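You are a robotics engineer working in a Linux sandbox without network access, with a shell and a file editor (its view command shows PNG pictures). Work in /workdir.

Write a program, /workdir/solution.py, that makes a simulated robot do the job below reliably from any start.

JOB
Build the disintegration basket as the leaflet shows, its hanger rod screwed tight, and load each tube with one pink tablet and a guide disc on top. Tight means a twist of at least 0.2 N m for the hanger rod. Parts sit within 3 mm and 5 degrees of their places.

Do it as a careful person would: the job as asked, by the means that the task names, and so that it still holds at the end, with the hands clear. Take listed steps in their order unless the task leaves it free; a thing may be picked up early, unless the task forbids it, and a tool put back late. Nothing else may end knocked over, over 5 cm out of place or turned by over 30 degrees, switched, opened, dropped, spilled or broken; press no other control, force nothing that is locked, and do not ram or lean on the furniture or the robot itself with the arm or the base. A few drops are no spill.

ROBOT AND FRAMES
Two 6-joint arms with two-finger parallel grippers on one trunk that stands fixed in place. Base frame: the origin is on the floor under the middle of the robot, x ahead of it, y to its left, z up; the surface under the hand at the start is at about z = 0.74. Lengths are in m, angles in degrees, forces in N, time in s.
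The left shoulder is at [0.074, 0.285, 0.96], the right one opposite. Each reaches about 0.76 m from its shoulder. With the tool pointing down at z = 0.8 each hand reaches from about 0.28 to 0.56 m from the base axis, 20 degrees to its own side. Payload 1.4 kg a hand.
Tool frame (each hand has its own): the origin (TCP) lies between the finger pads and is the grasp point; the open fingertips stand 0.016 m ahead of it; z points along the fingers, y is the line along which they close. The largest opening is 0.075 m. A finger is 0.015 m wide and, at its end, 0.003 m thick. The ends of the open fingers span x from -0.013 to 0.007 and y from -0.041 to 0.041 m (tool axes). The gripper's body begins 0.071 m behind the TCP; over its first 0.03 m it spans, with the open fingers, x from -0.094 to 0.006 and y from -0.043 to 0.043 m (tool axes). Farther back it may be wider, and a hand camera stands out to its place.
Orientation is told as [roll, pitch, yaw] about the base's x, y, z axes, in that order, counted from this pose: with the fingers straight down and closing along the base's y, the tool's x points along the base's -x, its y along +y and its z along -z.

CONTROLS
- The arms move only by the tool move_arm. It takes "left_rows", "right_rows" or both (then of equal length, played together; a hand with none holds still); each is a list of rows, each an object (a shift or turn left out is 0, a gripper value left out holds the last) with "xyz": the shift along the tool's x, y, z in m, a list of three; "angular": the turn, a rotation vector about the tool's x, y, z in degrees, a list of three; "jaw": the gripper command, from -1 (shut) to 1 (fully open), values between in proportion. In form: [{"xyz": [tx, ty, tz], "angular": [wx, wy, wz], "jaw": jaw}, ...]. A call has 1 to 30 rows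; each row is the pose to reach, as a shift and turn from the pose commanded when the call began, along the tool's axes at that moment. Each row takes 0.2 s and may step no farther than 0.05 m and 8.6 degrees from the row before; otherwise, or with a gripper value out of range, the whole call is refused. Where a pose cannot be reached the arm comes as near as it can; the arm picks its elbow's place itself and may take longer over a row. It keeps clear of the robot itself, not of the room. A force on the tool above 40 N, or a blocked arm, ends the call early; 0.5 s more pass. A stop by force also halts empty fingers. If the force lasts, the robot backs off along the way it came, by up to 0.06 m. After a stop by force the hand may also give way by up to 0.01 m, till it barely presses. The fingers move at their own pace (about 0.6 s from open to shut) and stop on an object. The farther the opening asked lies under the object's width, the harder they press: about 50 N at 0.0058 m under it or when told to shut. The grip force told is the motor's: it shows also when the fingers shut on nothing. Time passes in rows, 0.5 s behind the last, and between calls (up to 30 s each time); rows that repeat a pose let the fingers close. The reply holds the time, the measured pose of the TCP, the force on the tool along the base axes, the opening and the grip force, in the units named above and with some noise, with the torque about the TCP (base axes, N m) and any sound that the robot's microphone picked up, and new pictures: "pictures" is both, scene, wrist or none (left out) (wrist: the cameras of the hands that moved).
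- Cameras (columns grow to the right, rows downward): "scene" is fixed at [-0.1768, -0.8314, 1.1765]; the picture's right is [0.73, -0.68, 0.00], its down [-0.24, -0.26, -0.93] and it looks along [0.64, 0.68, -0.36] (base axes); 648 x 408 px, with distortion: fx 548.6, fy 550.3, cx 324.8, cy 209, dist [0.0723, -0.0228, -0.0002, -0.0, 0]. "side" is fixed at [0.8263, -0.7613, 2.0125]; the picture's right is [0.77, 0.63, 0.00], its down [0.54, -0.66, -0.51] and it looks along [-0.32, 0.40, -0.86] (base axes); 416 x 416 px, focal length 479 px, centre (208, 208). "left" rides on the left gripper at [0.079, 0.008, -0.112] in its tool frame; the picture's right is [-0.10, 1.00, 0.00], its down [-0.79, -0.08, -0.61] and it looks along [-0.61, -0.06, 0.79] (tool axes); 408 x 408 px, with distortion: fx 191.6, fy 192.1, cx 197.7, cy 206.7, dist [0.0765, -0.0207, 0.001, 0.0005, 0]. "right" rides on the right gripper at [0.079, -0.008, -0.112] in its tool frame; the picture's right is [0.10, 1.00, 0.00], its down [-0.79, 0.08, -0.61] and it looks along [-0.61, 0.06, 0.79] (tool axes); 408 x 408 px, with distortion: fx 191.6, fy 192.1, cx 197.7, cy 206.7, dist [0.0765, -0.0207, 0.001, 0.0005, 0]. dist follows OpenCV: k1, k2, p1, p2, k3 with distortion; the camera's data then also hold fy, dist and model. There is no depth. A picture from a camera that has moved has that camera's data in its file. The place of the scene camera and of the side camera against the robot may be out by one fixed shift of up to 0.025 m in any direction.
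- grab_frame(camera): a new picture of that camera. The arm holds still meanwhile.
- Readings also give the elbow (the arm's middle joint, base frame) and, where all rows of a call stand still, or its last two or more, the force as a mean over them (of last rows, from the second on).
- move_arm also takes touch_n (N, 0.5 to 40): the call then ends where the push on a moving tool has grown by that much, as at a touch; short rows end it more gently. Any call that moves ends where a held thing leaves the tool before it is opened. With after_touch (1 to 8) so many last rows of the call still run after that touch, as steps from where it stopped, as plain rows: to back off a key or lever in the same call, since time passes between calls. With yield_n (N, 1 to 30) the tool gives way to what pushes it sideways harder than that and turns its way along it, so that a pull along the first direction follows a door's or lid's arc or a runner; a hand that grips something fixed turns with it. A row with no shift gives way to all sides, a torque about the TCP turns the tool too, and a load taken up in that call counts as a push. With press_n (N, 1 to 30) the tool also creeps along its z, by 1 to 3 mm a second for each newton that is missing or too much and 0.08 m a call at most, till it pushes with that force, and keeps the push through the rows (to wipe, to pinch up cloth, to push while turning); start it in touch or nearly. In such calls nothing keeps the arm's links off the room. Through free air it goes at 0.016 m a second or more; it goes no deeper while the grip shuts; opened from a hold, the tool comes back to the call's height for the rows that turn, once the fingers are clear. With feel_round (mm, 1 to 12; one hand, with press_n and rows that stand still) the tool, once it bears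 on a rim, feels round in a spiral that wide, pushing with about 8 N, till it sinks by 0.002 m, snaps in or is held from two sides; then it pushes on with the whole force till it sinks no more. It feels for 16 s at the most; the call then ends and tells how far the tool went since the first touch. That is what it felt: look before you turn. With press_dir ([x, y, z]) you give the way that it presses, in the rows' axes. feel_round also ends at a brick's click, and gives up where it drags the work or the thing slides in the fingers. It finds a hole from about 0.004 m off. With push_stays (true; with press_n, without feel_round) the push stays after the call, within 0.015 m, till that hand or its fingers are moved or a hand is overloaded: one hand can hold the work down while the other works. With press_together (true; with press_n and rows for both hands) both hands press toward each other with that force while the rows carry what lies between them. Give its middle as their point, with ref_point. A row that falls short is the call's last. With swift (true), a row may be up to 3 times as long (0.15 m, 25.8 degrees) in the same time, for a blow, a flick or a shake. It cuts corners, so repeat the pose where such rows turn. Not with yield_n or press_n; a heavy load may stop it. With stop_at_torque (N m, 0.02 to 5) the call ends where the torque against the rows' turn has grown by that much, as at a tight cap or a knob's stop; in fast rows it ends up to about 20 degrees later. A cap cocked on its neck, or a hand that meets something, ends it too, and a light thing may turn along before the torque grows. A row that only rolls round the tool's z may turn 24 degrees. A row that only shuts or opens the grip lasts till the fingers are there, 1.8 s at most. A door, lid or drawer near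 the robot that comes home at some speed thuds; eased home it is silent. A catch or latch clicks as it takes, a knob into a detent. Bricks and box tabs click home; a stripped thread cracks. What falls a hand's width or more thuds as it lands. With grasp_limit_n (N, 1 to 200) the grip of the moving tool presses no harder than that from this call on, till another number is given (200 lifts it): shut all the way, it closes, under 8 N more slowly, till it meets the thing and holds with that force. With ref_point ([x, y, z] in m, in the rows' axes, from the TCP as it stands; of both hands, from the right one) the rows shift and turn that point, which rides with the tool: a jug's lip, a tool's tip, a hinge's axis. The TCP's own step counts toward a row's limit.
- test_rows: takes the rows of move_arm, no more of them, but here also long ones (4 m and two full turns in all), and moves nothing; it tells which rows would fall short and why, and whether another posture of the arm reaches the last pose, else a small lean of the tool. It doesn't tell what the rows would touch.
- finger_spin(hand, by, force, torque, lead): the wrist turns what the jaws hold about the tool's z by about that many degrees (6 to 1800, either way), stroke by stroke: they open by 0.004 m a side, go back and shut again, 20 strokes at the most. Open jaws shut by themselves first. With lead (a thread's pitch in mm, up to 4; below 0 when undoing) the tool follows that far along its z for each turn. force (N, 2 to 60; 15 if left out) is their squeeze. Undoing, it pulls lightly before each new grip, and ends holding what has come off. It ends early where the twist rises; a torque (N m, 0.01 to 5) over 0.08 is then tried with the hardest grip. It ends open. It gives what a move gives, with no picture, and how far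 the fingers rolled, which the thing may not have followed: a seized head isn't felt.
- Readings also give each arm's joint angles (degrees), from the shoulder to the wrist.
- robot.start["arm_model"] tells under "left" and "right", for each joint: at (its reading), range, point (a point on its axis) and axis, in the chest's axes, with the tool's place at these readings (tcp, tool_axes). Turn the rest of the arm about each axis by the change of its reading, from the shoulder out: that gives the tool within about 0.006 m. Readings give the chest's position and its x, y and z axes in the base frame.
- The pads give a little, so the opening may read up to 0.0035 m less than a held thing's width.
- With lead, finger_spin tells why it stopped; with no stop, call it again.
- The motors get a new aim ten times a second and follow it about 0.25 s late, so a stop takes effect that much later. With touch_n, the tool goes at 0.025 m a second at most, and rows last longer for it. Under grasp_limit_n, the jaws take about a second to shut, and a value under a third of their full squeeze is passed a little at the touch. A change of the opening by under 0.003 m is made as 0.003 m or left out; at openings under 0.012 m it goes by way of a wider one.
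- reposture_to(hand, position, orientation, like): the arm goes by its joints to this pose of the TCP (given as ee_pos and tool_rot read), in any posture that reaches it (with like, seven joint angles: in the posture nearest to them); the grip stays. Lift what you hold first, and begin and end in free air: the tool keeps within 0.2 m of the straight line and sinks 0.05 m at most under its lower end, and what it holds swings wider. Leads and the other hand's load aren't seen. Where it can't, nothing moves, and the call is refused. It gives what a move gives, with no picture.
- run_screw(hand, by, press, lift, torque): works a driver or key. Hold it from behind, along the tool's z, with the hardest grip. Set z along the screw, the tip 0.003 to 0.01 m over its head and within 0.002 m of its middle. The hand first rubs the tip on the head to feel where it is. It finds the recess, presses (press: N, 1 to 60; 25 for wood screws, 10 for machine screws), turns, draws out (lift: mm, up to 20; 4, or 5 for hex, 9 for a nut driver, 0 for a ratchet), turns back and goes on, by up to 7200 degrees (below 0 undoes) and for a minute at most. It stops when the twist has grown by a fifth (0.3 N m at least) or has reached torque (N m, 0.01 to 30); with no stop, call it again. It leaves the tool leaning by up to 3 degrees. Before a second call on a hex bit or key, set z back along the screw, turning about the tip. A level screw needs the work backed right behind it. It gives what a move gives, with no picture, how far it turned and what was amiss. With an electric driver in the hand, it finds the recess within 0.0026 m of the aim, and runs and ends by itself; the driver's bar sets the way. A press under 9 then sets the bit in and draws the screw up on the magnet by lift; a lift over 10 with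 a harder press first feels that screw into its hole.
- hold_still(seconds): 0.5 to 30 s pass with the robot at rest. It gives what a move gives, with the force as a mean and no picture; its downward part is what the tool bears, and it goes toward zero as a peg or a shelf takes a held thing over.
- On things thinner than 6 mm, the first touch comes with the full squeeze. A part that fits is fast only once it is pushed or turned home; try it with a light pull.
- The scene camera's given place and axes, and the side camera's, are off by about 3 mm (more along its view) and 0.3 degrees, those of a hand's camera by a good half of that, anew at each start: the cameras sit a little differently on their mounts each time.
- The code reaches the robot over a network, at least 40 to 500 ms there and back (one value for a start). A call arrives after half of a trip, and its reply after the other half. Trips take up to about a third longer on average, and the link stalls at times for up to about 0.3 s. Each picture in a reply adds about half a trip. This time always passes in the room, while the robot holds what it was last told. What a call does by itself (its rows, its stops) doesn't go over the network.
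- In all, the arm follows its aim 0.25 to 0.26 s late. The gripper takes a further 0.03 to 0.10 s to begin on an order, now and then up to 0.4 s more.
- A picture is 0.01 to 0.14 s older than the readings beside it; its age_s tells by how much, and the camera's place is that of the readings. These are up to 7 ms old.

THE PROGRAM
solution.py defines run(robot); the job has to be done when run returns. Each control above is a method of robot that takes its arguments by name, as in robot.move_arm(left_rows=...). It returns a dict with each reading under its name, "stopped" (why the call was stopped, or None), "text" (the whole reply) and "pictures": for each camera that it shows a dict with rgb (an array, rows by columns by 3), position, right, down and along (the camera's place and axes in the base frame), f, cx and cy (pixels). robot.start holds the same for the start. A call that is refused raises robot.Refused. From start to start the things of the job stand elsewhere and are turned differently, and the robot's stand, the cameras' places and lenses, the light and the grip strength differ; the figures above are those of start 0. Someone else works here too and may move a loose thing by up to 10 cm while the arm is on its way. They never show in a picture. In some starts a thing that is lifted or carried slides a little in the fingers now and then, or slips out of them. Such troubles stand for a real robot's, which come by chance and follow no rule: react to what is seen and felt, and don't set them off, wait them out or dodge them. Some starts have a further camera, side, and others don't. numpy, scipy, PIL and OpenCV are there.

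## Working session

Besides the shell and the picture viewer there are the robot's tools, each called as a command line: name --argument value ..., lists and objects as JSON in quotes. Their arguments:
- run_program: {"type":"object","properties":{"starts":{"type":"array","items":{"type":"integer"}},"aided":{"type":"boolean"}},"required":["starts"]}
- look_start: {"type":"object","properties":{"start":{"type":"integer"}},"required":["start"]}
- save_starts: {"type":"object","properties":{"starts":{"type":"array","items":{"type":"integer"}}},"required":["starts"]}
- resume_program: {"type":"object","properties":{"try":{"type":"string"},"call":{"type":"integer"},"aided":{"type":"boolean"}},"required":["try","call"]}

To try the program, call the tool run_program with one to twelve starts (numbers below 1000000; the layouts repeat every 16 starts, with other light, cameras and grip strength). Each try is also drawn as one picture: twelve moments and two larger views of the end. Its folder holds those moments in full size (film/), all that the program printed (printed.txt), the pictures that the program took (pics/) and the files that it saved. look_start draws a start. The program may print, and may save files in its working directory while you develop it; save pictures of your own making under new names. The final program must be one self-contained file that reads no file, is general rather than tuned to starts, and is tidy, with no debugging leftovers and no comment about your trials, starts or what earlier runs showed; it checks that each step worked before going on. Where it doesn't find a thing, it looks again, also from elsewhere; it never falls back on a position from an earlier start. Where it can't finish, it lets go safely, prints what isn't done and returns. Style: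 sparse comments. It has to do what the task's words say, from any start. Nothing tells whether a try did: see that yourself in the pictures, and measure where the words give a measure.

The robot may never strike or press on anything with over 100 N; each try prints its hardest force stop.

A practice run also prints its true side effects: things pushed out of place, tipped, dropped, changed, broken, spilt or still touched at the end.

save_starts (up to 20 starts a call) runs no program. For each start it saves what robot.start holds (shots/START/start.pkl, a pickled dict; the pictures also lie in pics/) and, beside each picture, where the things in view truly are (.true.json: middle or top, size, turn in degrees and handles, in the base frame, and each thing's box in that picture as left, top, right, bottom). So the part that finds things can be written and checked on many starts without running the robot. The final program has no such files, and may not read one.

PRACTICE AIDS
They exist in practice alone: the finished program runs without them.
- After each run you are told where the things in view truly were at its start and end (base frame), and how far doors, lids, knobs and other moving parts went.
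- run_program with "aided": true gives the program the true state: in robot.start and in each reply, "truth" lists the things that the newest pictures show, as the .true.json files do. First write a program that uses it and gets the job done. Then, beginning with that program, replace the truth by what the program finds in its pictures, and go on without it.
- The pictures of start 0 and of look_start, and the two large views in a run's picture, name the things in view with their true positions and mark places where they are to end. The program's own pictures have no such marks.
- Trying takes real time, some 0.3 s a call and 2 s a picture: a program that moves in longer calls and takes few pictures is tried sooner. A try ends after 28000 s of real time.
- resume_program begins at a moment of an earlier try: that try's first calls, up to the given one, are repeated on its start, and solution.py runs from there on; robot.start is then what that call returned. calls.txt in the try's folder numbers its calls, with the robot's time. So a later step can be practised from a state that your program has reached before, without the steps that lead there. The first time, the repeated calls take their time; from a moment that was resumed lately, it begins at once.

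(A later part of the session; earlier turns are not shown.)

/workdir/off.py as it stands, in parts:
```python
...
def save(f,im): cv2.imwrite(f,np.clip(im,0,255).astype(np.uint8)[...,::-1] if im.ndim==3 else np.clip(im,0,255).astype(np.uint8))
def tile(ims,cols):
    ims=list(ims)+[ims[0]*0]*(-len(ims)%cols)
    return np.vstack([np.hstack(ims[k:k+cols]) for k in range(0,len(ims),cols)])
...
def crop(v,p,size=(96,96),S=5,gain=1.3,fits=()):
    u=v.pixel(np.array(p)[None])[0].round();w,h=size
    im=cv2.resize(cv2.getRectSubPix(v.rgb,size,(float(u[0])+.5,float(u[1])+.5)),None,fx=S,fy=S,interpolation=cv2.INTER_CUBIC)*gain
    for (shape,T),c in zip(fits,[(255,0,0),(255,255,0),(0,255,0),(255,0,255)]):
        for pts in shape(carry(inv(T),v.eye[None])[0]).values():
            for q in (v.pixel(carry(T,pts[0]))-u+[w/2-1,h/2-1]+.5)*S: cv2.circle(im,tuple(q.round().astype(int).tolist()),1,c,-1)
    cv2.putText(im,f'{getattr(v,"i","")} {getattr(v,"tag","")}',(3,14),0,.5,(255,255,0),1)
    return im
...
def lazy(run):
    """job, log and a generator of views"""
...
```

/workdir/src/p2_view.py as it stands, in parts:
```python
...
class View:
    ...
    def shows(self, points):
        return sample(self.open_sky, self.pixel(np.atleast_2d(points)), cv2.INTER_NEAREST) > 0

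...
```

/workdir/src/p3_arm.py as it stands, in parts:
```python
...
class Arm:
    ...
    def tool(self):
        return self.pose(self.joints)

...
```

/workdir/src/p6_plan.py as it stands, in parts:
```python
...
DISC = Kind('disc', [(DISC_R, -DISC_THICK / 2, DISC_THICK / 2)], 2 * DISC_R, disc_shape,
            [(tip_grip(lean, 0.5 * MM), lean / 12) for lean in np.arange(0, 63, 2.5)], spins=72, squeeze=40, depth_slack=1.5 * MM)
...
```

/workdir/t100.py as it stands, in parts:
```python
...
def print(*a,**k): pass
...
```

```bash
cd /workdir && sed -n 867,1260p runs/050_start135/dbg.txt | grep -v "glide" | cut -c1-170 | head -150; cat runs/050_start135/printed.txt | head -30
```

```text
DISC 1 [ 442.1  -103.97  758.81] ('left', 6.8, True, 30, 30) call 747
  go right 1 12 -35 [ 245. -402. 1000.] [-30.  -5. 105.  81.   0.   0.]
  go left 18 33 -16 [ 441. -102.  811.] [-46.  56.  64.  30.   0.  -1.]
  sight disc 1.0 28 [-0.76 -0.34 -0.16] -0.0
  sight disc 1.0 28 [ 0.03  0.16 -0.13] 0.2
  tips 4.926270562750158 [-1.43  2.06 -0.31]
  width 0.0 15.9
SETBACK the disc was missed call 766
DUMP 766
  go left 8 27 -26 [298. 374. 980.] [16.  8. 97. 76.  0.  0.]
  go left 1 6 -35 [304. 253. 980.] [-11.   7.  97.  76.   0.   0.]
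  go left 4 18 -3 [245. 131. 980.] [-40.   7.  97.  76.   1.   0.]
  go left 2 13 -6 [366.  -3. 980.] [-43.  36.  57.  72.   1.   0.]
  go left 1 6 -35 [441. 103. 980.] [-27.  36.  57.  72.   1.   0.]
  go left 1 6 -35 [483. 234. 980.] [-9. 36. 57. 72.  0.  0.]
  go left 1 7 -35 [480. 387. 980.] [11. 36. 57. 72.  0.  0.]
  go left 1 12 -35 [ 222.  401. 1000.] [ 30.  -5. 106.  80.  -0.  -0.]
  go right 1 4 -35 [ 321. -374.  980.] [-16.   8.  96.  77.  -0.  -0.]
  go right 1 6 -35 [ 327. -253.  980.] [10.  8. 96. 77. -1. -0.]
  go right 1 7 -26 [ 268. -132.  980.] [40.  7. 96. 77. -1. -1.]
  go right 1 8 -24 [389.   3. 980.] [43. 36. 56. 73. -1. -0.]
  go right 1 6 -35 [ 464. -103.  980.] [26. 36. 56. 73. -1. -0.]
  go right 1 7 -35 [ 506. -234.  980.] [ 9. 36. 56. 73. -1. -0.]
  go right 1 7 -35 [ 503. -387.  980.] [-11.  37.  56.  73.  -0.  -0.]
disc [(0.91, 441, -196, 758), (0.9, 442, -150, 759), (0.96, 450, -17, 758), (0.84, 440, -242, 758), (0.82, 456, -114, 753), (0.65, 457, -67, 749)]
DUMP 783
DISC 1 [450.   -17.35 758.91] ('left', 6.9, True, 30, 30) call 783
  go right 1 12 -35 [ 245. -402. 1000.] [-30.  -5. 105.  81.   0.   0.]
  go left 17 30 -16 [449. -15. 811.] [-36.  45.  84.  23.  12.  20.]
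  sight disc 1.0 28 [-0.24  0.56 -0.54] -0.2
  sight disc 1.0 28 [-0.75 -0.14 -0.27] 0.1
  tips 4.787692865844874 [-2.69  1.45  0.58]
  width 0.019 36.8
  go left 31 43 0 [476. 150. 894.] [-18.  26.  95.  31.   7.  11.]
  load 0.11 [0.01 0.07 0.54] [-0.54  0.61  0.3 ]
  top plate 0.83 165 [-0.44  0.13 -1.21] [ 0.04  0.07 -1.19]
  load 0.14 [-0.48  0.31  0.31] [-0.26  0.15  0.15]
  top plate 0.76 105 [-0.73 -0.41 -1.46] [-0.03 -0.02 -1.28]
  touch [1.14 0.17 0.76] 4.9 [(477, 154, 846, 2)]
  stir [ 0.03 -0.44  0.39] 4.5 [(477, 154, 846, 6)] [2.7, -0.7, 1.8]
  stir [-1.92  0.65 -2.87] 1.2 [(475, 154, 843, 22)] [-0.7, 0.0, 1.1]
  stir [-2.29  1.58 -4.52] -0.4 [(475, 155, 842, 29)] [-1.4, 0.2, 3.3]
  eased [-2.38  1.79 -4.42] -0.3 [(475, 155, 842, 29)]
  go left 29 29 0 [513.  68. 894.] [-35.  40.  77.  39. -14.  66.]
  top plate 0.59 123 [ 0.46  0.17 -1.16] [ 0.09 -0.06 -0.31]
  DOWN 1 0.04 0.01 0.59 38 [  5.68   2.48 166.08] [('e disc', 0.839, 39), ('tablet', 0.763, 0)]
  go left 17 32 0 [480. 148. 891.] [-15.  53.  49.  79.   1. -54.]
  top plate 0.7 132 [ 1.57 -1.51  0.13] [-0.01  0.06 -1.16]
  wipe [ 3.53 -1.87  1.99] [ 0.88 -0.47 -0.  ] [-2.4, 1.3, 1.8]
  go left 6 27 0 [463. 220. 826.] [ -4.  52.  68.  74.   4. -93.]
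  top plate 0.64 66 [ 0.42 -0.45 -2.02] [-0.07  0.07 -0.11]
  DOWN 1 0.02 0.01 0.77 26 [  6.46   1.31 108.69] [('e disc', 0.836, 27), ('tablet', 0.763, 0)]
  go left 4 21 0 [480. 148. 891.] [-15.  53.  49.  79.   1. -54.]
  top plate 0.65 122 [ 1.88 -1.08 -0.17] [-0.05  0.12 -1.04]
  wipe [ 2.46 -0.81 -5.74] [ 0.93 -0.36 -0.  ] [-4.6, -0.4, 1.3]
  go left 6 28 0 [463. 220. 826.] [ -4.  52.  68.  74.   4. -93.]
  top plate 0.58 57 [ 0.82 -0.13 -2.53] [-0.09 -0.07 -0.19]
  DOWN 1 0.02 0.62 0.02 27 [  6.45   2.22 107.12] [('e disc', 0.771, 0), ('tablet', 0.763, 0)]
DUMP 838
DISC 2 [ 440.38 -241.79  758.99] ('right', 7.4, True, 33, 32) call 838
  go left 1 16 -25 [ 222.  401. 1000.] [ 30.  -5. 106.  80.  -0.  -0.]
  go right 8 19 -16 [ 438. -242.  811.] [  9.  17. 130.   1.  -1.  -1.]
  sight disc 0.89 25 [ 0.45 -1.08  0.23] 0.2
  sight disc 0.79 22 [-0.34 -0.23 -0.55] -0.4
  tips 5.443687555457068 [-0.52 -0.39  0.21]
  width 0.0193 37.7
  go right 18 45 0 [477. 116. 894.] [47. 57. 42. 50.  9. 16.]
  load 0.27 [1.09 0.47 0.16] [ 0.09  0.96 -0.06]
  top plate 0.86 159 [ 0.19 -0.34 -1.23] [-0.06  0.18 -0.96]
  load 0.32 [ 0.97  0.57 -0.58] [ 0.12  1.01 -0.08]
  top plate 0.72 105 [-0.23 -0.01 -0.99] [-0.06 -0.05 -0.89]
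  load 0.32 [ 0.26  0.11 -0.12] [ 0.01  0.11 -0.01]
  top plate 0.69 98 [ 0.21 -0.81 -0.73] [-0.07  0.01 -0.99]
  touch [ 0.32  0.84 -1.7 ] 4.1 []
  stir [-0.12 -0.68 -1.27] 4.5 [] [-2.1, -2.5, -0.4]
  stir [-0.27  0.27 -1.2 ] 4.5 [] [-2.3, -2.9, -0.4]
  stir [ 0.34  0.84 -3.15] 2.5 [] [-2.2, -2.0, 0.7]
  stir [ 1.14  1.09 -6.07] -0.4 [] [2.0, 1.0, 2.3]
  eased [ 0.78  1.3  -5.94] -0.2 []
  go right 16 30 0 [430. 187. 831.] [ 57.  60.  54.  40.  -2. -96.]
  top plate 0.62 60 [ 0.28  0.13 -1.58] [ 0.02 -0.25 -1.25]
  DOWN 2 0.03 0.87 0.01 55 [-4.2   0.25 87.7 ] [('tablet', 0.763, 0)]
DUMP 878
DISC 0 [ 441.75 -150.15  758.8 ] ('left', 8.7, True, 30, 30) call 878
  go right 35 38 -25 [ 245. -402. 1000.] [-30.  -5. 105.  81.   0.   0.]
  go left 17 36 -16 [ 440. -148.  811.] [-49.  67.  42.  41.   1.   1.]
  sight disc 1.0 28 [ 0.93 -2.    0.84] 0.2
  sight disc 0.96 27 [-0.81  0.75 -1.05] -0.6
  tips 6.034426761486324 [-0.71  1.06  0.81]
  width 0.0 31.0
SETBACK the disc was missed call 895
DUMP 895
  go left 7 31 -32 [295. 385. 980.] [19.  8. 97. 76.  0.  0.]
  go left 1 6 -35 [306. 264. 980.] [-8.  8. 97. 76.  0.  0.]
  go left 4 13 -9 [253. 140. 980.] [-38.   7.  97.  76.   1.   0.]
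  go left 1 10 -12 [379.  11. 980.] [-41.  36.  57.  72.   1.   0.]
  go left 1 6 -35 [450. 121. 980.] [-24.  36.  57.  72.   1.   0.]
  go left 1 6 -35 [486. 253. 980.] [-6. 36. 57. 72.  0.  0.]
  go left 1 7 -35 [476. 406. 980.] [14. 36. 57. 72.  0.  0.]
  go left 1 12 -35 [ 222.  401. 1000.] [ 30.  -5. 106.  80.  -0.  -0.]
  go right 1 4 -35 [ 318. -385.  980.] [-19.   8.  96.  77.  -0.  -0.]
  go right 1 6 -35 [ 329. -264.  980.] [ 8.  8. 96. 77. -1. -0.]
  go right 1 6 -31 [ 276. -141.  980.] [38.  7. 96. 77. -1. -1.]
  go right 1 8 -30 [402. -11. 980.] [41. 36. 56. 73. -1. -0.]
  go right 1 6 -35 [ 473. -121.  980.] [24. 36. 56. 73. -1. -0.]
  go right 1 7 -35 [ 509. -254.  980.] [ 6. 36. 56. 73. -1. -0.]
  go right 1 7 -35 [ 499. -406.  980.] [-14.  37.  56.  73.  -0.  -0.]
disc [(0.97, 441, -196, 759), (0.95, 446, -159, 759), (0.81, 457, -114, 750), (0.67, 457, -67, 750)]
DUMP 912
DISC 3 [ 441.4  -195.99  758.98] ('right', 10.0, True, 37, 38) call 912
  go right 5 16 -16 [ 438. -198.  811.] [ 14.  17. 133.  -7.  -7.  -9.]
  sight disc 0.93 26 [ 0.21 -0.61 -0.11] -0.2
  sight disc 0.71 20 [-0.82  0.22 -1.03] 0.4
  tips 5.673815314401555 [ 0.15 -0.2   0.44]
  width 0.0193 36.7
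  go right 9 31 0 [505.  98. 894.] [ 38.  60.  39.  51. -24. -34.]
  load 0.09 [0.02 0.44 0.61] [ 0.2   0.91 -0.16]
  top plate 0.92 171 [ 0.69 -0.12 -0.72] [ 0.08  0.06 -1.09]
  load 0.14 [ 0.19  0.24 -0.19] [ 0.24  0.67 -0.19]
  top plate 0.86 132 [ 0.67 -0.28 -1.12] [ 0.06  0.09 -1.06]
  touch [-0.73  1.76  0.25] 5.3 [(498, 112, 846, 2)]
  stir [-0.48 -0.64 -2.51] 2.5 [(499, 109, 843, 2)] [0.8, -0.5, -0.2]
  stir [ 0.38 -0.26 -4.78] 0.2 [(500, 109, 841, 2)] [-1.3, -0.4, 0.5]
  eased [ 0.19 -0.23 -4.06] 0.9 [(500, 109, 841, 2)]
  go right 20 31 0 [462. 170. 902.] [  54.   53.   53.   45.   -3. -105.]
  top plate 0.59 128 [ 0.32 -0.47 -0.79] [-0.06  0.    0.17]
  DOWN 3 0.04 0.56 0.01 18 [ -4.14   1.7  163.15] [('e disc', 0.771, 0)]
DUMP 946
DISC 0 [456.99 -67.44 750.88] ('left', 10.1, True, 25, 25) call 946
  go right 22 34 -27 [ 245. -402. 1000.] [-30.  -5. 105.  81.   0.   0.]
  go left 20 36 -14 [456. -67. 803.] [-44.  63.  49.  49. -16. -42.]
  sight disc 0.36 10 [-0.5  -1.93 -0.08] -0.2
  sight disc 0.5 14 [1.66 0.18 0.99] -0.4
  tips 5.960307506456343 [-2.36  2.57  0.71]
  width 0.0193 36.7
  go left 24 49 0 [507. 166. 898.] [-13.  47.  58.  70.  25.  77.]
  load 0.01 [ 0.64 -4.84  2.95] [-0.63 -0.67  0.29]
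  top plate 0.81 157 [ 1.03  0.22 -0.54] [ 0.02 -0.08 -0.85]
  load 0.01 [-0.43 -3.3   4.71] [-0.3  -1.37  0.14]
  top plate 0.8 119 [ 0.52  0.4  -0.92] [-0.08 -0.05 -0.85]
  load 0.01 [-0.24 -3.13  3.41] [-0.01  0.04  0.  ]
  top plate 0.75 105 [ 0.78  0.28 -0.68] [ 0.04 -0.07 -0.78]
  touch [-0.83 -0.32 -1.97] 6.7 [(500, 173, 850, 42)]
  stir [ 0.65  0.85 -3.81] 4.8 [(501, 174, 848, 42)] [0.1, -0.4, 0.0]
  stir [ 0.04  1.   -5.61] 3.0 [(501, 174, 846, 42)] [1.1, -0.3, -0.2]
  stir [ 0.23  0.55 -8.07] 0.4 [(501, 174, 844, 42)] [1.3, -0.1, 2.8]
  eased [ 0.36  0.4  -8.06] 0.4 [(501, 174, 844, 42)]
  go left 19 36 0 [438. 178. 859.] [-32.  46.  77.  74. -23. 105.]
  top plate 0.49 97 [-0.26  0.67 -2.21] [0.11 0.05 0.42]
  DOWN 0 0.03 0.01 0.28 53 [  6.32   1.71 143.05] [('tablet', 0.763, 0), ('e disc', 0.839, 54)]
undone ['a disc that may not lie flat on its tablet']
```

```bash
cd /workdir && grep -n -v "glide" runs/040_start63/dbg.txt | cut -c1-170 | sed -n 1,110p
```

```text
1:  go left 1 -75 -25 [311. 367. 980.] [15.  7. 97. 76. -0. -0.]
2:  go left 1 -75 -25 [314. 246. 980.] [-12.   7.  97.  76.  -0.   0.]
3:  go left 1 -37 -12 [253. 126. 980.] [-42.   7.  97.  76.  -0.  -0.]
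4:  go left 1 -38 -13 [371. -11. 980.] [-45.  35.  57.  72.   0.   0.]
5:  go left 1 -75 -25 [448.  93. 980.] [-28.  35.  57.  72.  -0.  -0.]
6:  go left 1 -75 -25 [493. 223. 980.] [-10.  35.  57.  72.   0.  -0.]
7:  go left 1 -75 -25 [493. 376. 980.] [10. 35. 57. 72. -0. -0.]
8:  go left 1 -75 -25 [ 233.  400. 1000.] [ 30.  -6. 106.  80.  -0.  -0.]
9:  go right 1 -75 -25 [ 311. -367.  980.] [-15.   7.  97.  76.  -0.   0.]
10:  go right 1 -75 -25 [ 314. -246.  980.] [12.  7. 97. 76. -0. -0.]
11:  go right 1 -37 -12 [ 253. -126.  980.] [42.  7. 97. 76. -0.  0.]
12:  go right 1 -33 -11 [371.  11. 980.] [45. 35. 57. 72. -0. -0.]
13:  go right 1 -75 -25 [448. -94. 980.] [28. 35. 57. 72.  0.  0.]
14:  go right 1 -75 -25 [ 493. -224.  980.] [10. 35. 57. 72. -0.  0.]
15:  go right 1 -75 -25 [ 493. -377.  980.] [-10.  35.  57.  72.   0.   0.]
16:  go right 1 0 0 [477.  64. 933.] [ 54.  64.  29.  75.  30. -79.]
17:  go right 1 -39 -16 [ 467. -108.  924.] [ 26.  33.  75.  61. -13. -73.]
18:  go right 2 -6 -5 [440. -35. 911.] [ 43.  16. 119.  -5.  23.  -2.]
19:  go right 1 -18 -6 [562. -70. 962.] [24. 58. 25. 71.  5. 27.]
20:  go right 1 -45 -15 [ 495. -138.  921.] [ 13.  17. 110.  21.  -7.  98.]
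21:  go right 1 -26 -12 [481. -49. 952.] [38. 39. 61. 70. 35. 99.]
22:  go right 1 -75 -25 [ 236. -400. 1000.] [-30.  -5. 106.  80.   0.   0.]
23:  go left 1 -67 -23 [492.  81. 930.] [-24.  15. 117.  -8.   3. -22.]
24:  go left 1 -33 -11 [605.  73. 919.] [-18.  57.  40.  48.  11. -16.]
25:  go left 1 -33 -12 [590. 130. 930.] [-13.  30.  95.  -0.  21.  22.]
26:  go left 1 -11 -4 [606. 124. 914.] [-8. 45. 70. 23. 41. 27.]
27:  go left 1 -12 -4 [629.  84. 944.] [-14.  65.  21.  62.  39.  67.]
28:  go left 1 -16 -7 [545. 108. 913.] [-10.  54.  49.  68.  53.  84.]
29:calibration 20 [ 0.8  2.   1.5  1.1  1.5  1.3  0.7  1.9  1.2  1.9  2.4  3.   1.5  1.7  1.6  1.1  2.1  1.9  1.1 12.5] [ 0.6  -0.04 -0.79] [array([-0.26, -0.35, -0.08, -
30:tube [(0.67, 827, 275, 777), (0.64, 685, 290, 777), (0.64, 596, 216, 778), (0.57, 579, 105, 778), (0.53, 735, -152, 778), (0.45, 649, 36, 778), (0.23, 849, 284, 753)]
31:top plate [(0.83, 469, 61, 748)]
32:rod [(0.77, 525, -287, 760), (0.29, 735, -420, 759), (0.28, 284, -286, 761), (0.25, 374, -121, 759), (0.25, 315, -197, 761)]
33:tablet [(0.86, 460, -40, 744), (0.83, 290, -84, 745), (0.83, 322, -180, 758), (0.82, 574, -167, 743), (0.8, 361, 4, 744), (0.77, 329, -108, 750)]
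34:disc [(1.0, 368, -225, 759), (0.95, 386, -182, 759), (0.93, 404, -139, 759), (0.93, 333, -309, 760), (0.93, 421, -97, 759), (0.93, 351, -267, 760), (0.33, 324, -177, 7
35:DUMP 41
36:TUBE 5 [579.14 104.6  778.86] ('right', 5.6, True, 45, 45) call 41
37:  go left 1 -75 -25 [ 230.  400. 1000.] [ 30.  -6. 106.  80.   0.   0.]
38:  go right 1 2 0 [574. 100. 847.] [38. 65. 45. 25. -2. -1.]
39:  sight tube 0.5 48 [-0.09 -0.14 -0.21] 3.2
43:  sight tube 0.53 51 [-0.15 -0.43 -0.81] 3.8
47:  tips 56.81110089287727 [-0.02  0.42  0.47]
48:  width 0.0246 26.1
50:  go right 3 -18 -11 [627. -55. 920.] [23. 50. 56. 29. -1. -1.]
51:  slid 29 29 [0.44 0.34 0.53] [-0.02 -1.54  0.05]
52:  load [29.    0.48] [0.53 0.35 0.51] [-0.05 -1.49  0.08]
53:  lower plate 0.99 105 [ 0.13 -0.16  0.43] [-0.03 -0.03 -0.02]
67:  slid 22 21 [ 0.33  0.29 -0.14] [-0.05 -0.94  0.09]
68:  load [22.    0.35] [ 0.3   0.28 -0.11] [-0.14 -0.89  0.16]
69:  lower plate 0.91 198 [-0.05 -0.03 -0.14] [0.05 0.05 0.05]
71:  slid 24 26 [ 2.18  0.47 -4.63] [ 0.42 -5.57 -0.4 ]
72:  load [24.    0.38] [ 0.24 -0.17 -0.63] [ 0.4  -0.33 -0.38]
73:  lower plate 0.91 204 [-0.15  0.13 -0.26] [ 0.03 -0.05  0.03]
79:  enter [0. 0. 0.] [ 1.72 -0.22 -6.35]
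80:  slid 26 29 [-0.33  0.06  0.2 ] [-0.03  0.66  0.08]
81:  load [26.    0.41] [-0.29 -0.03  0.2 ] [-0.03  0.65  0.05]
82:  sunk 6.1
84:  tube 0.92 22 [ 0.34 -0.11 -0.73] [-0.  0. -0.]
85:DUMP 81
86:TUBE 0 [595.7  216.29 778.92] ('left', 7.5, True, 50, 50) call 81
87:  go right 1 1 0 [ 236. -400. 1000.] [-30.  -5. 105.  81.   0.   0.]
88:  go left 1 2 0 [589. 217. 846.] [ -9.  35. 103.  -8.   1.   1.]
89:  sight tube 0.66 54 [-0.39  0.2  -0.65] 3.1
93:  sight tube 0.58 51 [ 0.01  0.5  -0.25] 3.8
100:  tips 56.20645433463383 [ 0.2   0.33 -0.1 ]
101:  width 0.0251 26.2
103:  go left 5 0 0 [620. -18. 921.] [-25.  62.  36.  36.  23.  20.]
104:  slid 32 33 [ 0.36 -0.3  -1.31] [ 0.09 -0.95 -0.07]
105:  load [32.    0.44] [ 0.28 -0.31 -1.28] [ 0.03 -0.91 -0.02]
106:  lower plate 0.99 112 [ 1.13 -0.41  1.25] [-0.05  0.07 -0.05]
115:  slid 22 23 [-0.81  0.92  1.58] [ 0.13  2.42 -0.17]
116:  load [22.    0.31] [-0.12 -0.13 -0.14] [ 0.17 -0.08 -0.21]
117:  lower plate 0.94 200 [ 0.6  -0.39  0.47] [-0.14  0.02 -0.12]
123:  enter [0. 0. 0.] [ 0.89 -0.92 -7.62]
124:  slid 19 19 [ 0.55 -0.54 -1.25] [-0.2  -2.02  0.22]
125:  load [19.    0.26] [ 0.07 -0.01  0.16] [-0.07 -0.09  0.08]
126:  sunk 7.5
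128:  tube 0.83 20 [ 0.81 -0.21  0.04] [ 0.  0. -0.]
129:DUMP 118
130:TUBE 3 [685.27 289.55 778.98] ('left', 5.6, True, 45, 45) call 118
131:  go left 6 4 0 [679. 289. 847.] [-1. 56. 63. 17. -1. -1.]
132:  sight tube 0.61 59 [-0.09  1.07 -0.22] 2.5
136:  sight tube 0.58 56 [-0.25 -0.61 -0.42] 2.6
141:  tips 56.3949214814941 [0.08 0.31 0.07]
142:  width 0.0249 26.3
144:  go left 6 -37 -13 [575. -63. 921.] [-35.  56.  45.  34.   1.   0.]
145:  slid 35 35 [0.27 0.46 0.4 ] [-0.15  0.1   0.22]
146:  load [35.    0.49] [0.21 0.36 0.36] [-0.25  0.1   0.29]
147:  lower plate 0.85 85 [0.32 0.01 0.87] [-0.01  0.12 -0.01]
156:  slid 30 34 [ 2.49 -1.99 -5.48] [ 0.34 -7.47 -0.22]
157:  load [30.    0.42] [ 0.11 -0.   -0.27] [-0.   -0.23  0.01]
158:  lower plate 0.91 171 [ 0.06 -0.55  0.14] [ 0.   -0.03  0.07]
164:  enter [0. 0. 0.] [ 1.15  0.55 -6.55]
165:  slid 29 28 [ 1.48 -1.69 -4.23] [ 0.56 -5.41 -0.46]
166:  load [29.   0.4] [ 0.22 -0.41 -0.51] [ 0.31 -0.98 -0.31]
167:  sunk 7.1
169:  tube 0.71 17 [-0.34 -0.58 -0.14] [-0. -0.  0.]
170:DUMP 151
171:TUBE 2 [648.59  35.76 778.81] ('left', 6.2, True, 46, 45) call 151
172:  go left 4 1 0 [642.  38. 847.] [-25.  61.  52.  21.  -3.  -4.]
173:  sight tube 0.58 53 [-0.03  0.73 -0.42] 2.7
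177:  sight tube 0.55 51 [ 0.22  0.67 -0.11] 1.8
184:  tips 53.2704560304859 [-0.69  0.88 -3.  ]
185:  width 0.0251 25.7
187:  go left 12 0 0 [569. -32. 919.] [-29.  52.  52.  34.  18.  19.]
188:  slid 32 33 [ 0.44 -0.42 -0.63] [-0.06 -1.36  0.08]
189:  load [32.    0.44] [ 0.4  -0.4  -0.59] [-0.07 -1.31  0.09]
190:  lower plate 0.84 103 [ 0.28 -0.25  0.75] [-0.08  0.08  0.1 ]
196:  slid 33 33 [-0.27 -0.22 -0.15] [ 0.4   0.05 -0.41]
197:  load [33.    0.46] [-0.23 -0.18 -0.13] [ 0.35  0.02 -0.36]
198:  lower plate 0.85 148 [ 0.14 -0.28  0.13] [-0.22  0.    0.12]
```

```bash
cd /workdir && for r in runs/04[3-9]* runs/05*; do n=$(grep -c "^DISC" $r/dbg.txt 2>/dev/null); m=$(grep -c "disc was missed" $r/dbg.txt 2>/dev/null); [ "$n" != "0" ] && echo -n "${r#runs/}:$m/$n "; done; echo; grep -h SETB runs/04[3-9]*/dbg.txt runs/05*/dbg.txt | sed 's/ call.*//' | sort | uniq -c | sort -rn; cat > t112.py <<'EOF'
from off import *
job,gen,d=lazy('050_start135')
ims=[]
for v in gen(748,770):
    p=np.array([.4415,-.104,.759])
    if v.arm.side=='left' and v.shows(p)[0] or v.i<767: ims.append(crop(v,p,(90,90),4,1.2))
    print(v.i,v.tag,[(t['centre'],t['tilt']) for t in v.rep.get('truth',[]) if 'disc' in t['name']], v.tool[:3,3])
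for v in gen(879,897):
    p=np.array([.4415,-.150,.759])
    if v.i<896: ims.append(crop(v,p,(90,90),4,1.2))
    print(v.i,v.tag,[(t['centre'],t['tilt']) for t in v.rep.get('truth',[]) if 'disc' in t['name']], v.tool[:3,3])
save('v/a.png',tile(ims,4))
EOF
python3 t112.py
```

```text
043_start113:0/6 043_start114:0/6 043_start116:0/6 043_start119:0/6 044_start118:0/6 044_start121:0/6 044_start122:0/6 045_start123:/ 046_start123:/ 047_start123:/ 048_start123:/ 049_start120:0/6 049_start123:0/6 049_start124:0/6 049_start125:0/6 049_start128:0/6 049_start131:0/6 050_start126:0/6 050_start129:0/6 050_start130:0/6 050_start132:0/6 050_start134:0/6 050_start135:4/11 
      8 SETBACK out of reach
      7 SETBACK the tube is not in its place
      7 SETBACK the tube cannot be reached
      4 SETBACK the tablet was missed
      4 SETBACK the rod was missed
      4 SETBACK the disc was missed
      3 SETBACK the tube is not where it was
      2 SETBACK no tube is in sight
      1 SETBACK the tube was missed
      1 SETBACK the tablet slipped out
      1 SETBACK the tablet has missed its tube
      1 SETBACK the rod is not where it was
      1 SETBACK the rod cannot be reached
      1 SETBACK the right arm was stopped: stopped in row 6 (right hand): the held thing left the tool; the commanded pose is now the measured one
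      1 SETBACK the left arm was stopped: stopped in row 20 (left hand): the force on the tool passed its limit at 40 N (the readings are from after the stop); the commanded pose is now the measured one
      1 SETBACK the left arm was stopped: stopped in row 20 (left hand): the arm was blocked; the commanded pose is now the measured one
      1 SETBACK the disc is not where it was
      1 SETBACK a disc sticks in its hole
750 hover [([0.446, -0.01, 0.759], 0), ([0.453, -0.061, 0.756], 43), ([0.44, -0.097, 0.759], 0), ([0.44, -0.143, 0.759], 0), ([0.44, -0.189, 0.759], 0)] [ 0.45 -0.1   0.82]
751 hover [([0.446, -0.01, 0.759], 0), ([0.453, -0.061, 0.756], 43), ([0.44, -0.097, 0.759], 0), ([0.44, -0.143, 0.759], 0), ([0.44, -0.189, 0.759], 0)] [ 0.45 -0.1   0.82]
755 at [([0.446, -0.01, 0.759], 0), ([0.453, -0.061, 0.756], 43), ([0.44, -0.097, 0.759], 0), ([0.44, -0.143, 0.759], 0), ([0.44, -0.189, 0.759], 0)] [ 0.44 -0.1   0.78]
763 at [([0.446, -0.01, 0.759], 0), ([0.453, -0.061, 0.756], 43), ([0.44, -0.097, 0.759], 0), ([0.44, -0.143, 0.759], 0), ([0.44, -0.189, 0.759], 0)] [ 0.44 -0.1   0.78]
769 at [([0.446, -0.01, 0.759], 0), ([0.453, -0.061, 0.756], 43), ([0.454, -0.107, 0.755], 36), ([0.44, -0.143, 0.759], 0), ([0.44, -0.189, 0.759], 0)] [0.3  0.37 0.99]
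770 at [([0.446, -0.01, 0.759], 0), ([0.453, -0.061, 0.756], 43), ([0.454, -0.107, 0.755], 36), ([0.44, -0.143, 0.759], 0), ([0.44, -0.189, 0.759], 0)] [0.31 0.25 0.99]
882 hover [([0.474, 0.155, 0.771], 0), ([0.453, -0.061, 0.756], 42), ([0.454, -0.107, 0.755], 36), ([0.44, -0.143, 0.759], 0), ([0.44, -0.189, 0.759], 0)] [ 0.45 -0.14  0.81]
886 at [([0.474, 0.155, 0.771], 0), ([0.453, -0.061, 0.756], 42), ([0.454, -0.107, 0.755], 36), ([0.44, -0.143, 0.759], 0), ([0.44, -0.189, 0.759], 0)] [ 0.44 -0.15  0.79]
892 at [([0.474, 0.155, 0.771], 0), ([0.453, -0.061, 0.756], 42), ([0.454, -0.107, 0.755], 36), ([0.44, -0.143, 0.759], 0), ([0.44, -0.189, 0.759], 0)] [ 0.44 -0.15  0.78]
```

View /workdir/v/a.png

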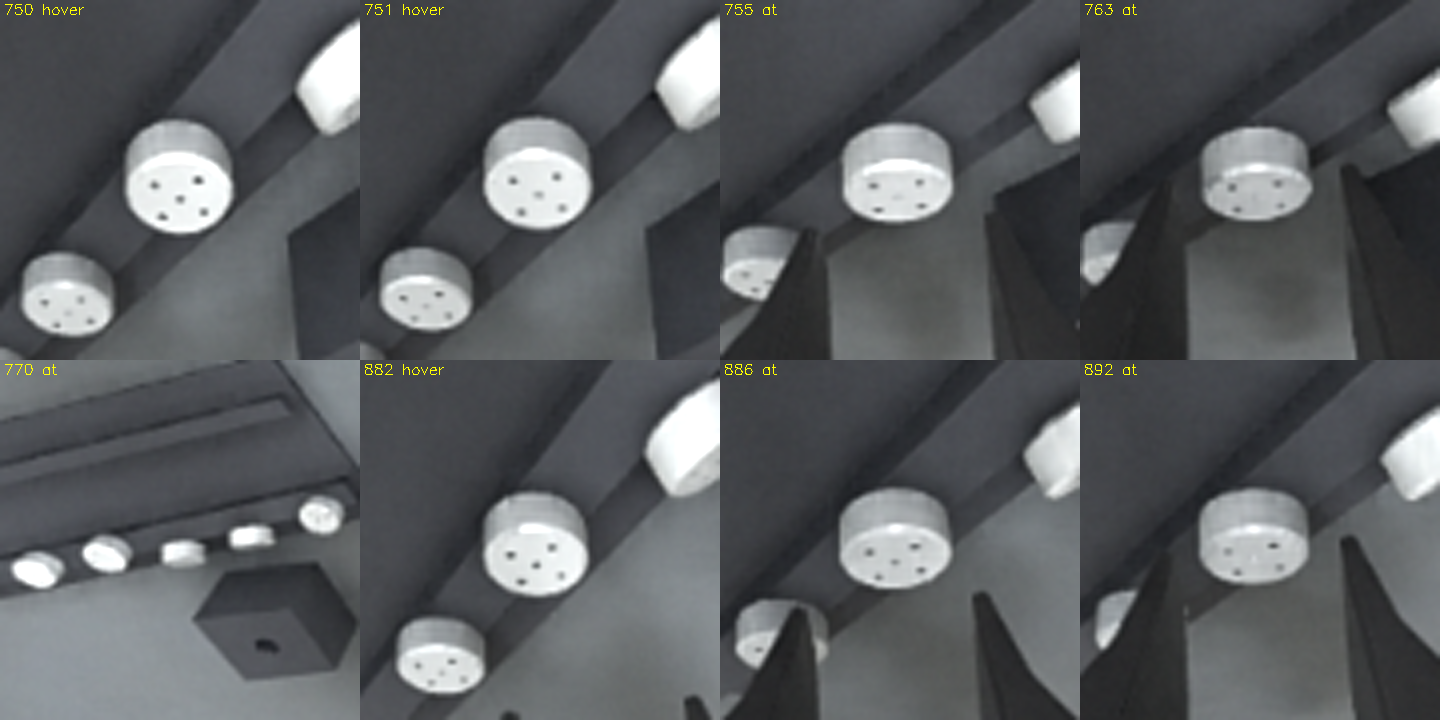

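```bash
cd /workdir && grep -n -E "^DISC|tips|width|sight|SETB" runs/050_start135/dbg.txt | awk -F: '$1>700' | cut -c1-130 | head -70; sed -n 867,885p runs/050_start135/dbg.txt | cut -c1-200; grep calibration runs/050_start135/dbg.txt
```

```text
702:  sight tablet 0.93 26 [-0.73 -1.75  0.81] 1.8
706:  sight tablet 0.71 20 [-0.82 -0.14 -0.47] 1.2
713:  tips -0.6091444944473804 [ 1.1  -1.21 -1.92]
714:  width 0.0112 21.3
734:  sight tablet 0.93 26 [ 0.   -0.69  0.11] 1.4
738:  sight tablet 0.86 24 [-0.42  0.02 -0.86] 0.8
745:  tips -0.8158163115661335 [-0.84  0.16 -2.17]
746:  width 0.0112 21.3
765:  sight tablet 1.0 28 [ 0.91 -0.3   0.98] 2.1
769:  sight tablet 1.0 28 [-1.89  1.11 -1.21] 1.5
777:  tips -2.1194833579226717 [-0.7   0.62 -3.41]
778:  width 0.0112 22.0
795:DISC 1 [443.53 -12.2  758.96] ('left', 6.7, True, 30, 30) call 679
797:  sight disc 1.0 28 [-0.42  0.22 -0.38] -0.1
801:  sight disc 1.0 28 [-0.45  0.06 -0.47] -0.1
808:  tips 6.379496786632045 [-2.84  2.22  1.15]
809:  width 0.0 41.2
811:SETBACK the disc was missed call 696
831:DISC 1 [443.08 -57.84 758.98] ('left', 6.7, True, 30, 30) call 713
834:  sight disc 1.0 28 [-0.56 -0.04 -0.3 ] -0.0
838:  sight disc 1.0 28 [-0.24  0.2  -0.41] -0.0
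844:  tips 5.5344078276773025 [-2.09  1.57  0.31]
845:  width 0.0 40.6
847:SETBACK the disc was missed call 730
867:DISC 1 [ 442.1  -103.97  758.81] ('left', 6.8, True, 30, 30) call 747
870:  sight disc 1.0 28 [-0.76 -0.34 -0.16] -0.0
874:  sight disc 1.0 28 [ 0.03  0.16 -0.13] 0.2
882:  tips 4.926270562750158 [-1.43  2.06 -0.31]
883:  width 0.0 15.9
885:SETBACK the disc was missed call 766
905:DISC 1 [450.   -17.35 758.91] ('left', 6.9, True, 30, 30) call 783
908:  sight disc 1.0 28 [-0.24  0.56 -0.54] -0.2
912:  sight disc 1.0 28 [-0.75 -0.14 -0.27] 0.1
919:  tips 4.787692865844874 [-2.69  1.45  0.58]
920:  width 0.019 36.8
970:DISC 2 [ 440.38 -241.79  758.99] ('right', 7.4, True, 33, 32) call 838
973:  sight disc 0.89 25 [ 0.45 -1.08  0.23] 0.2
977:  sight disc 0.79 22 [-0.34 -0.23 -0.55] -0.4
982:  tips 5.443687555457068 [-0.52 -0.39  0.21]
983:  width 0.0193 37.7
1022:DISC 0 [ 441.75 -150.15  758.8 ] ('left', 8.7, True, 30, 30) call 878
1025:  sight disc 1.0 28 [ 0.93 -2.    0.84] 0.2
1029:  sight disc 0.96 27 [-0.81  0.75 -1.05] -0.6
1035:  tips 6.034426761486324 [-0.71  1.06  0.81]
1036:  width 0.0 31.0
1038:SETBACK the disc was missed call 895
1058:DISC 3 [ 441.4  -195.99  758.98] ('right', 10.0, True, 37, 38) call 912
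1060:  sight disc 0.93 26 [ 0.21 -0.61 -0.11] -0.2
1064:  sight disc 0.71 20 [-0.82  0.22 -1.03] 0.4
1073:  tips 5.673815314401555 [ 0.15 -0.2   0.44]
1074:  width 0.0193 36.7
1101:DISC 0 [456.99 -67.44 750.88] ('left', 10.1, True, 25, 25) call 946
1104:  sight disc 0.36 10 [-0.5  -1.93 -0.08] -0.2
1108:  sight disc 0.5 14 [1.66 0.18 0.99] -0.4
1116:  tips 5.960307506456343 [-2.36  2.57  0.71]
1117:  width 0.0193 36.7
1148:DISC 4 [ 457.12 -113.51  751.  ] ('left', 12.1, True, 27, 28) call 987
1150:  sight disc 0.25 7 [0.83 0.31 0.58] 0.5
1151:SETBACK the disc is not where it was call 990
1171:DISC 4 [ 445.76 -159.42  758.82] ('left', 12.4, True, 33, 32) call 1006
1174:  sight disc 0.43 12 [ 0.52 -0.16  0.34] 0.4
1178:  sight disc 0.96 27 [-0.62 -0.26  0.04] 0.5
1184:  tips 4.435137638795962 [-0.71  0.59  0.21]
1185:  width 0.019 36.8
1219:DISC 5 [ 457.22 -113.45  750.78] ('left', 13.4, True, 30, 30) call 1044
1221:  sight disc 0.46 13 [ 2.31 -4.06  0.24] -1.0
1225:  sight disc 0.62 16 [ 2.3  -2.04  0.8 ] -0.5
1237:  tips 2.473551120108021 [-1.33  2.03 -1.78]
1238:  width 0.0193 37.0
DISC 1 [ 442.1  -103.97  758.81] ('left', 6.8, True, 30, 30) call 747
  go right 1 12 -35 [ 245. -402. 1000.] [-30.  -5. 105.  81.   0.   0.]
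  go left 18 33 -16 [ 441. -102.  811.] [-46.  56.  64.  30.   0.  -1.]
  sight disc 1.0 28 [-0.76 -0.34 -0.16] -0.0
   glide [ 1.61  0.58  2.38  0.02 -0.42  0.33] lead [-10.13  -1.51  -7.97   0.01   1.34   0.22] 0.0 [-2.2, 2.9, -0.3] 
   glide [ 1.47  0.7   2.34  0.02 -0.42  0.33] lead [-11.34  -1.95  -9.75   0.01   1.34   0.22] 0.0 [-1.1, 0.9, 1.0] 
   glide [ 0.78 -0.51 -0.26  0.09 -0.34  0.33] lead [-12.45  -2.48 -11.51   0.01   1.34   0.22] 0.0 [-1.0, 1.9, 1.8] 
  sight disc 1.0 28 [ 0.03  0.16 -0.13] 0.2
   glide [-1.24 -0.08 -1.76  0.2  -0.25  0.23] lead [-13.04  -2.09 -11.31   0.01   1.34   0.22] 0.0 [-1.6, 2.0, -0.4] 
   glide [-1.17 -0.13  0.11  0.28 -0.19  0.28] lead [-10.52  -0.5   -9.99   0.01   1.34   0.22] 0.15 [0.5, -0.9, 1.1] 
   glide [ 0.1  -1.21  1.06  0.13 -0.32  0.13] lead [ -8.86   0.36 -10.07   0.01   1.34   0.22] 0.3 [-0.2, -0.3, 0.6] 
   glide [-0.37 -0.56  0.49  0.06 -0.39  0.13] lead [ -8.93   1.27 -10.87   0.01   1.34   0.22] 0.3 [0.0, 0.8, 0.5] 
   glide [ 0.45 -0.42 -0.02  0.06 -0.39  0.13] lead [ -8.65   1.69 -11.24   0.01   1.34   0.22] 0.3 [-0.7, -1.2, 1.3] 
   glide [-0.28  0.43 -0.14  0.14 -0.32  0.16] lead [ -8.99   2.01 -11.23   0.01   1.34   0.22] 0.27 [-0.1, -0.4, 0.9] 
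   glide [-1.43  2.06 -0.31  0.6   0.06  0.14] lead [-8.79  1.68 -2.    0.01  1.34  0.22] 0.3 [0.1, -0.6, -2.4] 
  tips 4.926270562750158 [-1.43  2.06 -0.31]
  width 0.0 15.9
   glide [-2.97  2.02 -1.15  0.32  0.37 -0.19] lead [-8.79  1.68 -2.    0.01  1.34  0.22] 0.29 [-0.2, -0.8, -0.4] 
SETBACK the disc was missed call 766
calibration 21 [1.  1.7 1.4 1.8 0.6 0.5 0.8 1.1 1.1 2.4 1.6 1.4 1.2 1.3 1.3 0.8 1.9 1.7 0.8 1.5 1.4] [ 0.51  0.13 -0.02] [array([-0.41,  0.2 , -0.4 , -4.38,  0.6 , -4.72]), array([-0.26,  0.36, -0.23,  2.93,  1.3 ,  1.48])]
```

```bash
cd /workdir && cat > t113.py <<'EOF'
import glob,re,numpy as np
np.set_printoptions(precision=1,suppress=True,linewidth=200)
def vec(s): return np.array(s.split(),float)
for f in sorted(glob.glob('runs/04[3-9]*/dbg.txt')+glob.glob('runs/05*/dbg.txt')):
    L=open(f).read().split('\n');cur=None;out=[]
    for i,l in enumerate(L):
        if re.match('^[A-Z]+ \d',l) and not l.startswith('DUMP'): cur=l.split()[0]; lean=l
        if l.startswith('  go'): g=l
        if cur=='DISC' and l.startswith('  tips'):
            a,b=[re.match(r'   glide \[(.*?)\] lead \[(.*?)\]',x) for x in L[i-2:i]]
            if not(a and b): continue
            q=vec(re.findall(r'\[(.*?)\]',g)[1]);d=np.array([np.cos(q[0]*np.pi/180),np.sin(q[0]*np.pi/180)])
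            m0,l0,m1,l1=vec(a[1]),vec(a[2]),vec(b[1]),vec(b[2])
            w=float(L[i+1].split()[1])
            if l1[2]==-2: out.append(f'lead r{l0[:2]@d:.0f} z{l0[2]:.0f} dr{(m1-m0)[:2]@d:.1f} dz{(m1-m0)[2]:.1f} r{m1[:2]@d:.1f}'+(' MISS' if w<.01 else ''))
            else: out.append(f'r{m1[:2]@d:.1f}'+(' MISS' if w<.01 else ''))
    if out: print(f.split('/')[1][4:],' | '.join(out))
EOF
python3 t113.py
```

```text
start113 r-0.2 | lead r-2 z-3 dr-1.7 dz-0.7 r-1.1 | lead r-1 z-3 dr-0.1 dz-0.2 r0.2 | lead r-2 z-3 dr-0.3 dz0.1 r-0.5 | lead r-1 z-3 dr-0.0 dz0.0 r0.9 | lead r-3 z-3 dr-0.9 dz-0.7 r-0.5
start114 lead r-1 z-3 dr-0.1 dz0.1 r-0.2 | r-0.0 | r-1.1 | r-0.5 | r0.6 | r-0.2
start116 r0.2 | r0.3 | r-0.3 | r-0.4 | r-0.1 | r0.4
start119 lead r-3 z-3 dr0.1 dz0.0 r-0.3 | lead r-2 z-3 dr0.1 dz0.0 r0.1 | lead r-2 z-3 dr-0.3 dz-0.1 r-0.6 | r-0.3 | lead r-3 z-3 dr-0.2 dz0.5 r0.1 | r-0.1
start118 lead r-1 z-3 dr-0.9 dz-0.5 r-0.2 | r-0.1 | lead r-1 z-5 dr-0.5 dz-0.1 r-0.8 | lead r0 z-3 dr-1.3 dz-2.3 r-1.3 | lead r-0 z-3 dr-0.4 dz-0.4 r-0.9 | lead r-1 z-3 dr-0.1 dz0.3 r-0.1
start121 lead r-8 z-7 dr-1.2 dz0.7 r-1.5 | lead r-9 z-6 dr-0.5 dz-0.1 r-1.4 | lead r-9 z-8 dr-1.8 dz0.6 r-1.3 | lead r-9 z-8 dr-2.2 dz1.1 r-2.5 | lead r-8 z-7 dr-2.7 dz0.4 r-3.0 | lead r-8 z-9 dr-2.0 dz1.2 r-2.8
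start122 r-0.1 | r0.5 | lead r-2 z-3 dr-0.0 dz0.0 r-0.2 | r0.6 | r0.8 | r-0.5
start120 lead r-1 z-3 dr-1.7 dz-0.8 r-0.9 | lead r-0 z-3 dr0.1 dz0.2 r0.5 | lead r-0 z-3 dr0.0 dz0.0 r-0.5 | lead r-1 z-2 dr0.0 dz-0.1 r-0.0 | r-0.3 | r0.5
start123 r0.1 | lead r1 z-3 dr-1.1 dz-0.6 r-0.3 | r-0.2 | lead r1 z-3 dr0.0 dz0.1 r-0.2 | lead r1 z-3 dr-0.3 dz0.0 r-0.1 | lead r0 z-3 dr-0.5 dz-0.2 r-0.7
start124 r-0.3 | lead r0 z-3 dr-0.4 dz0.0 r-0.2 | r0.6 | lead r-0 z-3 dr-0.6 dz-1.3 r-0.6 | lead r0 z-3 dr-0.4 dz-0.3 r-0.2 | lead r0 z-2 dr-0.1 dz0.0 r-0.1
start125 lead r-1 z-4 dr-0.3 dz-0.2 r-0.4 | r0.3 | lead r-1 z-4 dr-0.1 dz-0.2 r-0.5 | r0.2 | r-0.4 | r0.5
start128 r0.2 | r-0.0 | r0.4 | r-0.4 | r0.1 | lead r-1 z-3 dr0.1 dz0.1 r0.3
start131 r-0.7 | r0.5 | r-0.3 | r-0.4 | r-0.0 | lead r0 z-2 dr-0.1 dz-0.7 r-0.4
start126 r-0.7 | lead r-1 z-3 dr0.1 dz0.2 r0.2 | lead r-2 z-3 dr-0.9 dz-0.2 r-0.3 | lead r-0 z-3 dr0.0 dz0.1 r-0.2 | lead r-1 z-3 dr-0.6 dz-0.3 r-0.2 | lead r-1 z-3 dr-0.2 dz-0.4 r-1.1
start129 lead r-1 z-2 dr-0.3 dz-0.4 r-0.7 | lead r0 z-3 dr-0.1 dz-0.5 r0.6 | lead r0 z-4 dr-0.0 dz-0.1 r0.5 | lead r-1 z-4 dr0.0 dz0.0 r-0.1 | lead r-1 z-3 dr0.0 dz0.0 r-0.2 | lead r-0 z-4 dr0.0 dz0.3 r-0.1
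start130 r0.5 | r-0.1 | r-0.2 | r0.5 | r0.6 | r-0.4
start132 lead r-1 z-3 dr-1.0 dz-0.5 r-0.9 | r-0.7 | lead r0 z-5 dr-0.3 dz0.3 r-0.9 | lead r1 z-3 dr1.1 dz-0.2 r0.1 | r-1.0 | r-0.2
start134 r0.3 | r-0.5 | r-0.6 | r-0.1 | r0.3 | r-0.5
start135 lead r-9 z-11 dr-3.8 dz0.6 r-3.6 MISS | lead r-9 z-11 dr-1.5 dz0.5 r-2.6 MISS | lead r-8 z-11 dr-2.0 dz-0.2 r-2.5 MISS | lead r-9 z-11 dr-2.5 dz0.3 r-3.0 | r-0.6 | lead r-6 z-9 dr-1.5 dz0.6 r-1.3 MISS | r0.1 | lead r-8 z-12 dr-3.3 dz0.3 r-3.5 | lead r-1 z-7 dr-0.4 dz0.0 r-0.9 | lead r-2 z-5 dr-2.6 dz-1.9 r-2.4/workdir/t113.py:7: SyntaxWarning: invalid escape sequence '\d'
  if re.match('^[A-Z]+ \d',l) and not l.startswith('DUMP'): cur=l.split()[0]; lean=l
```

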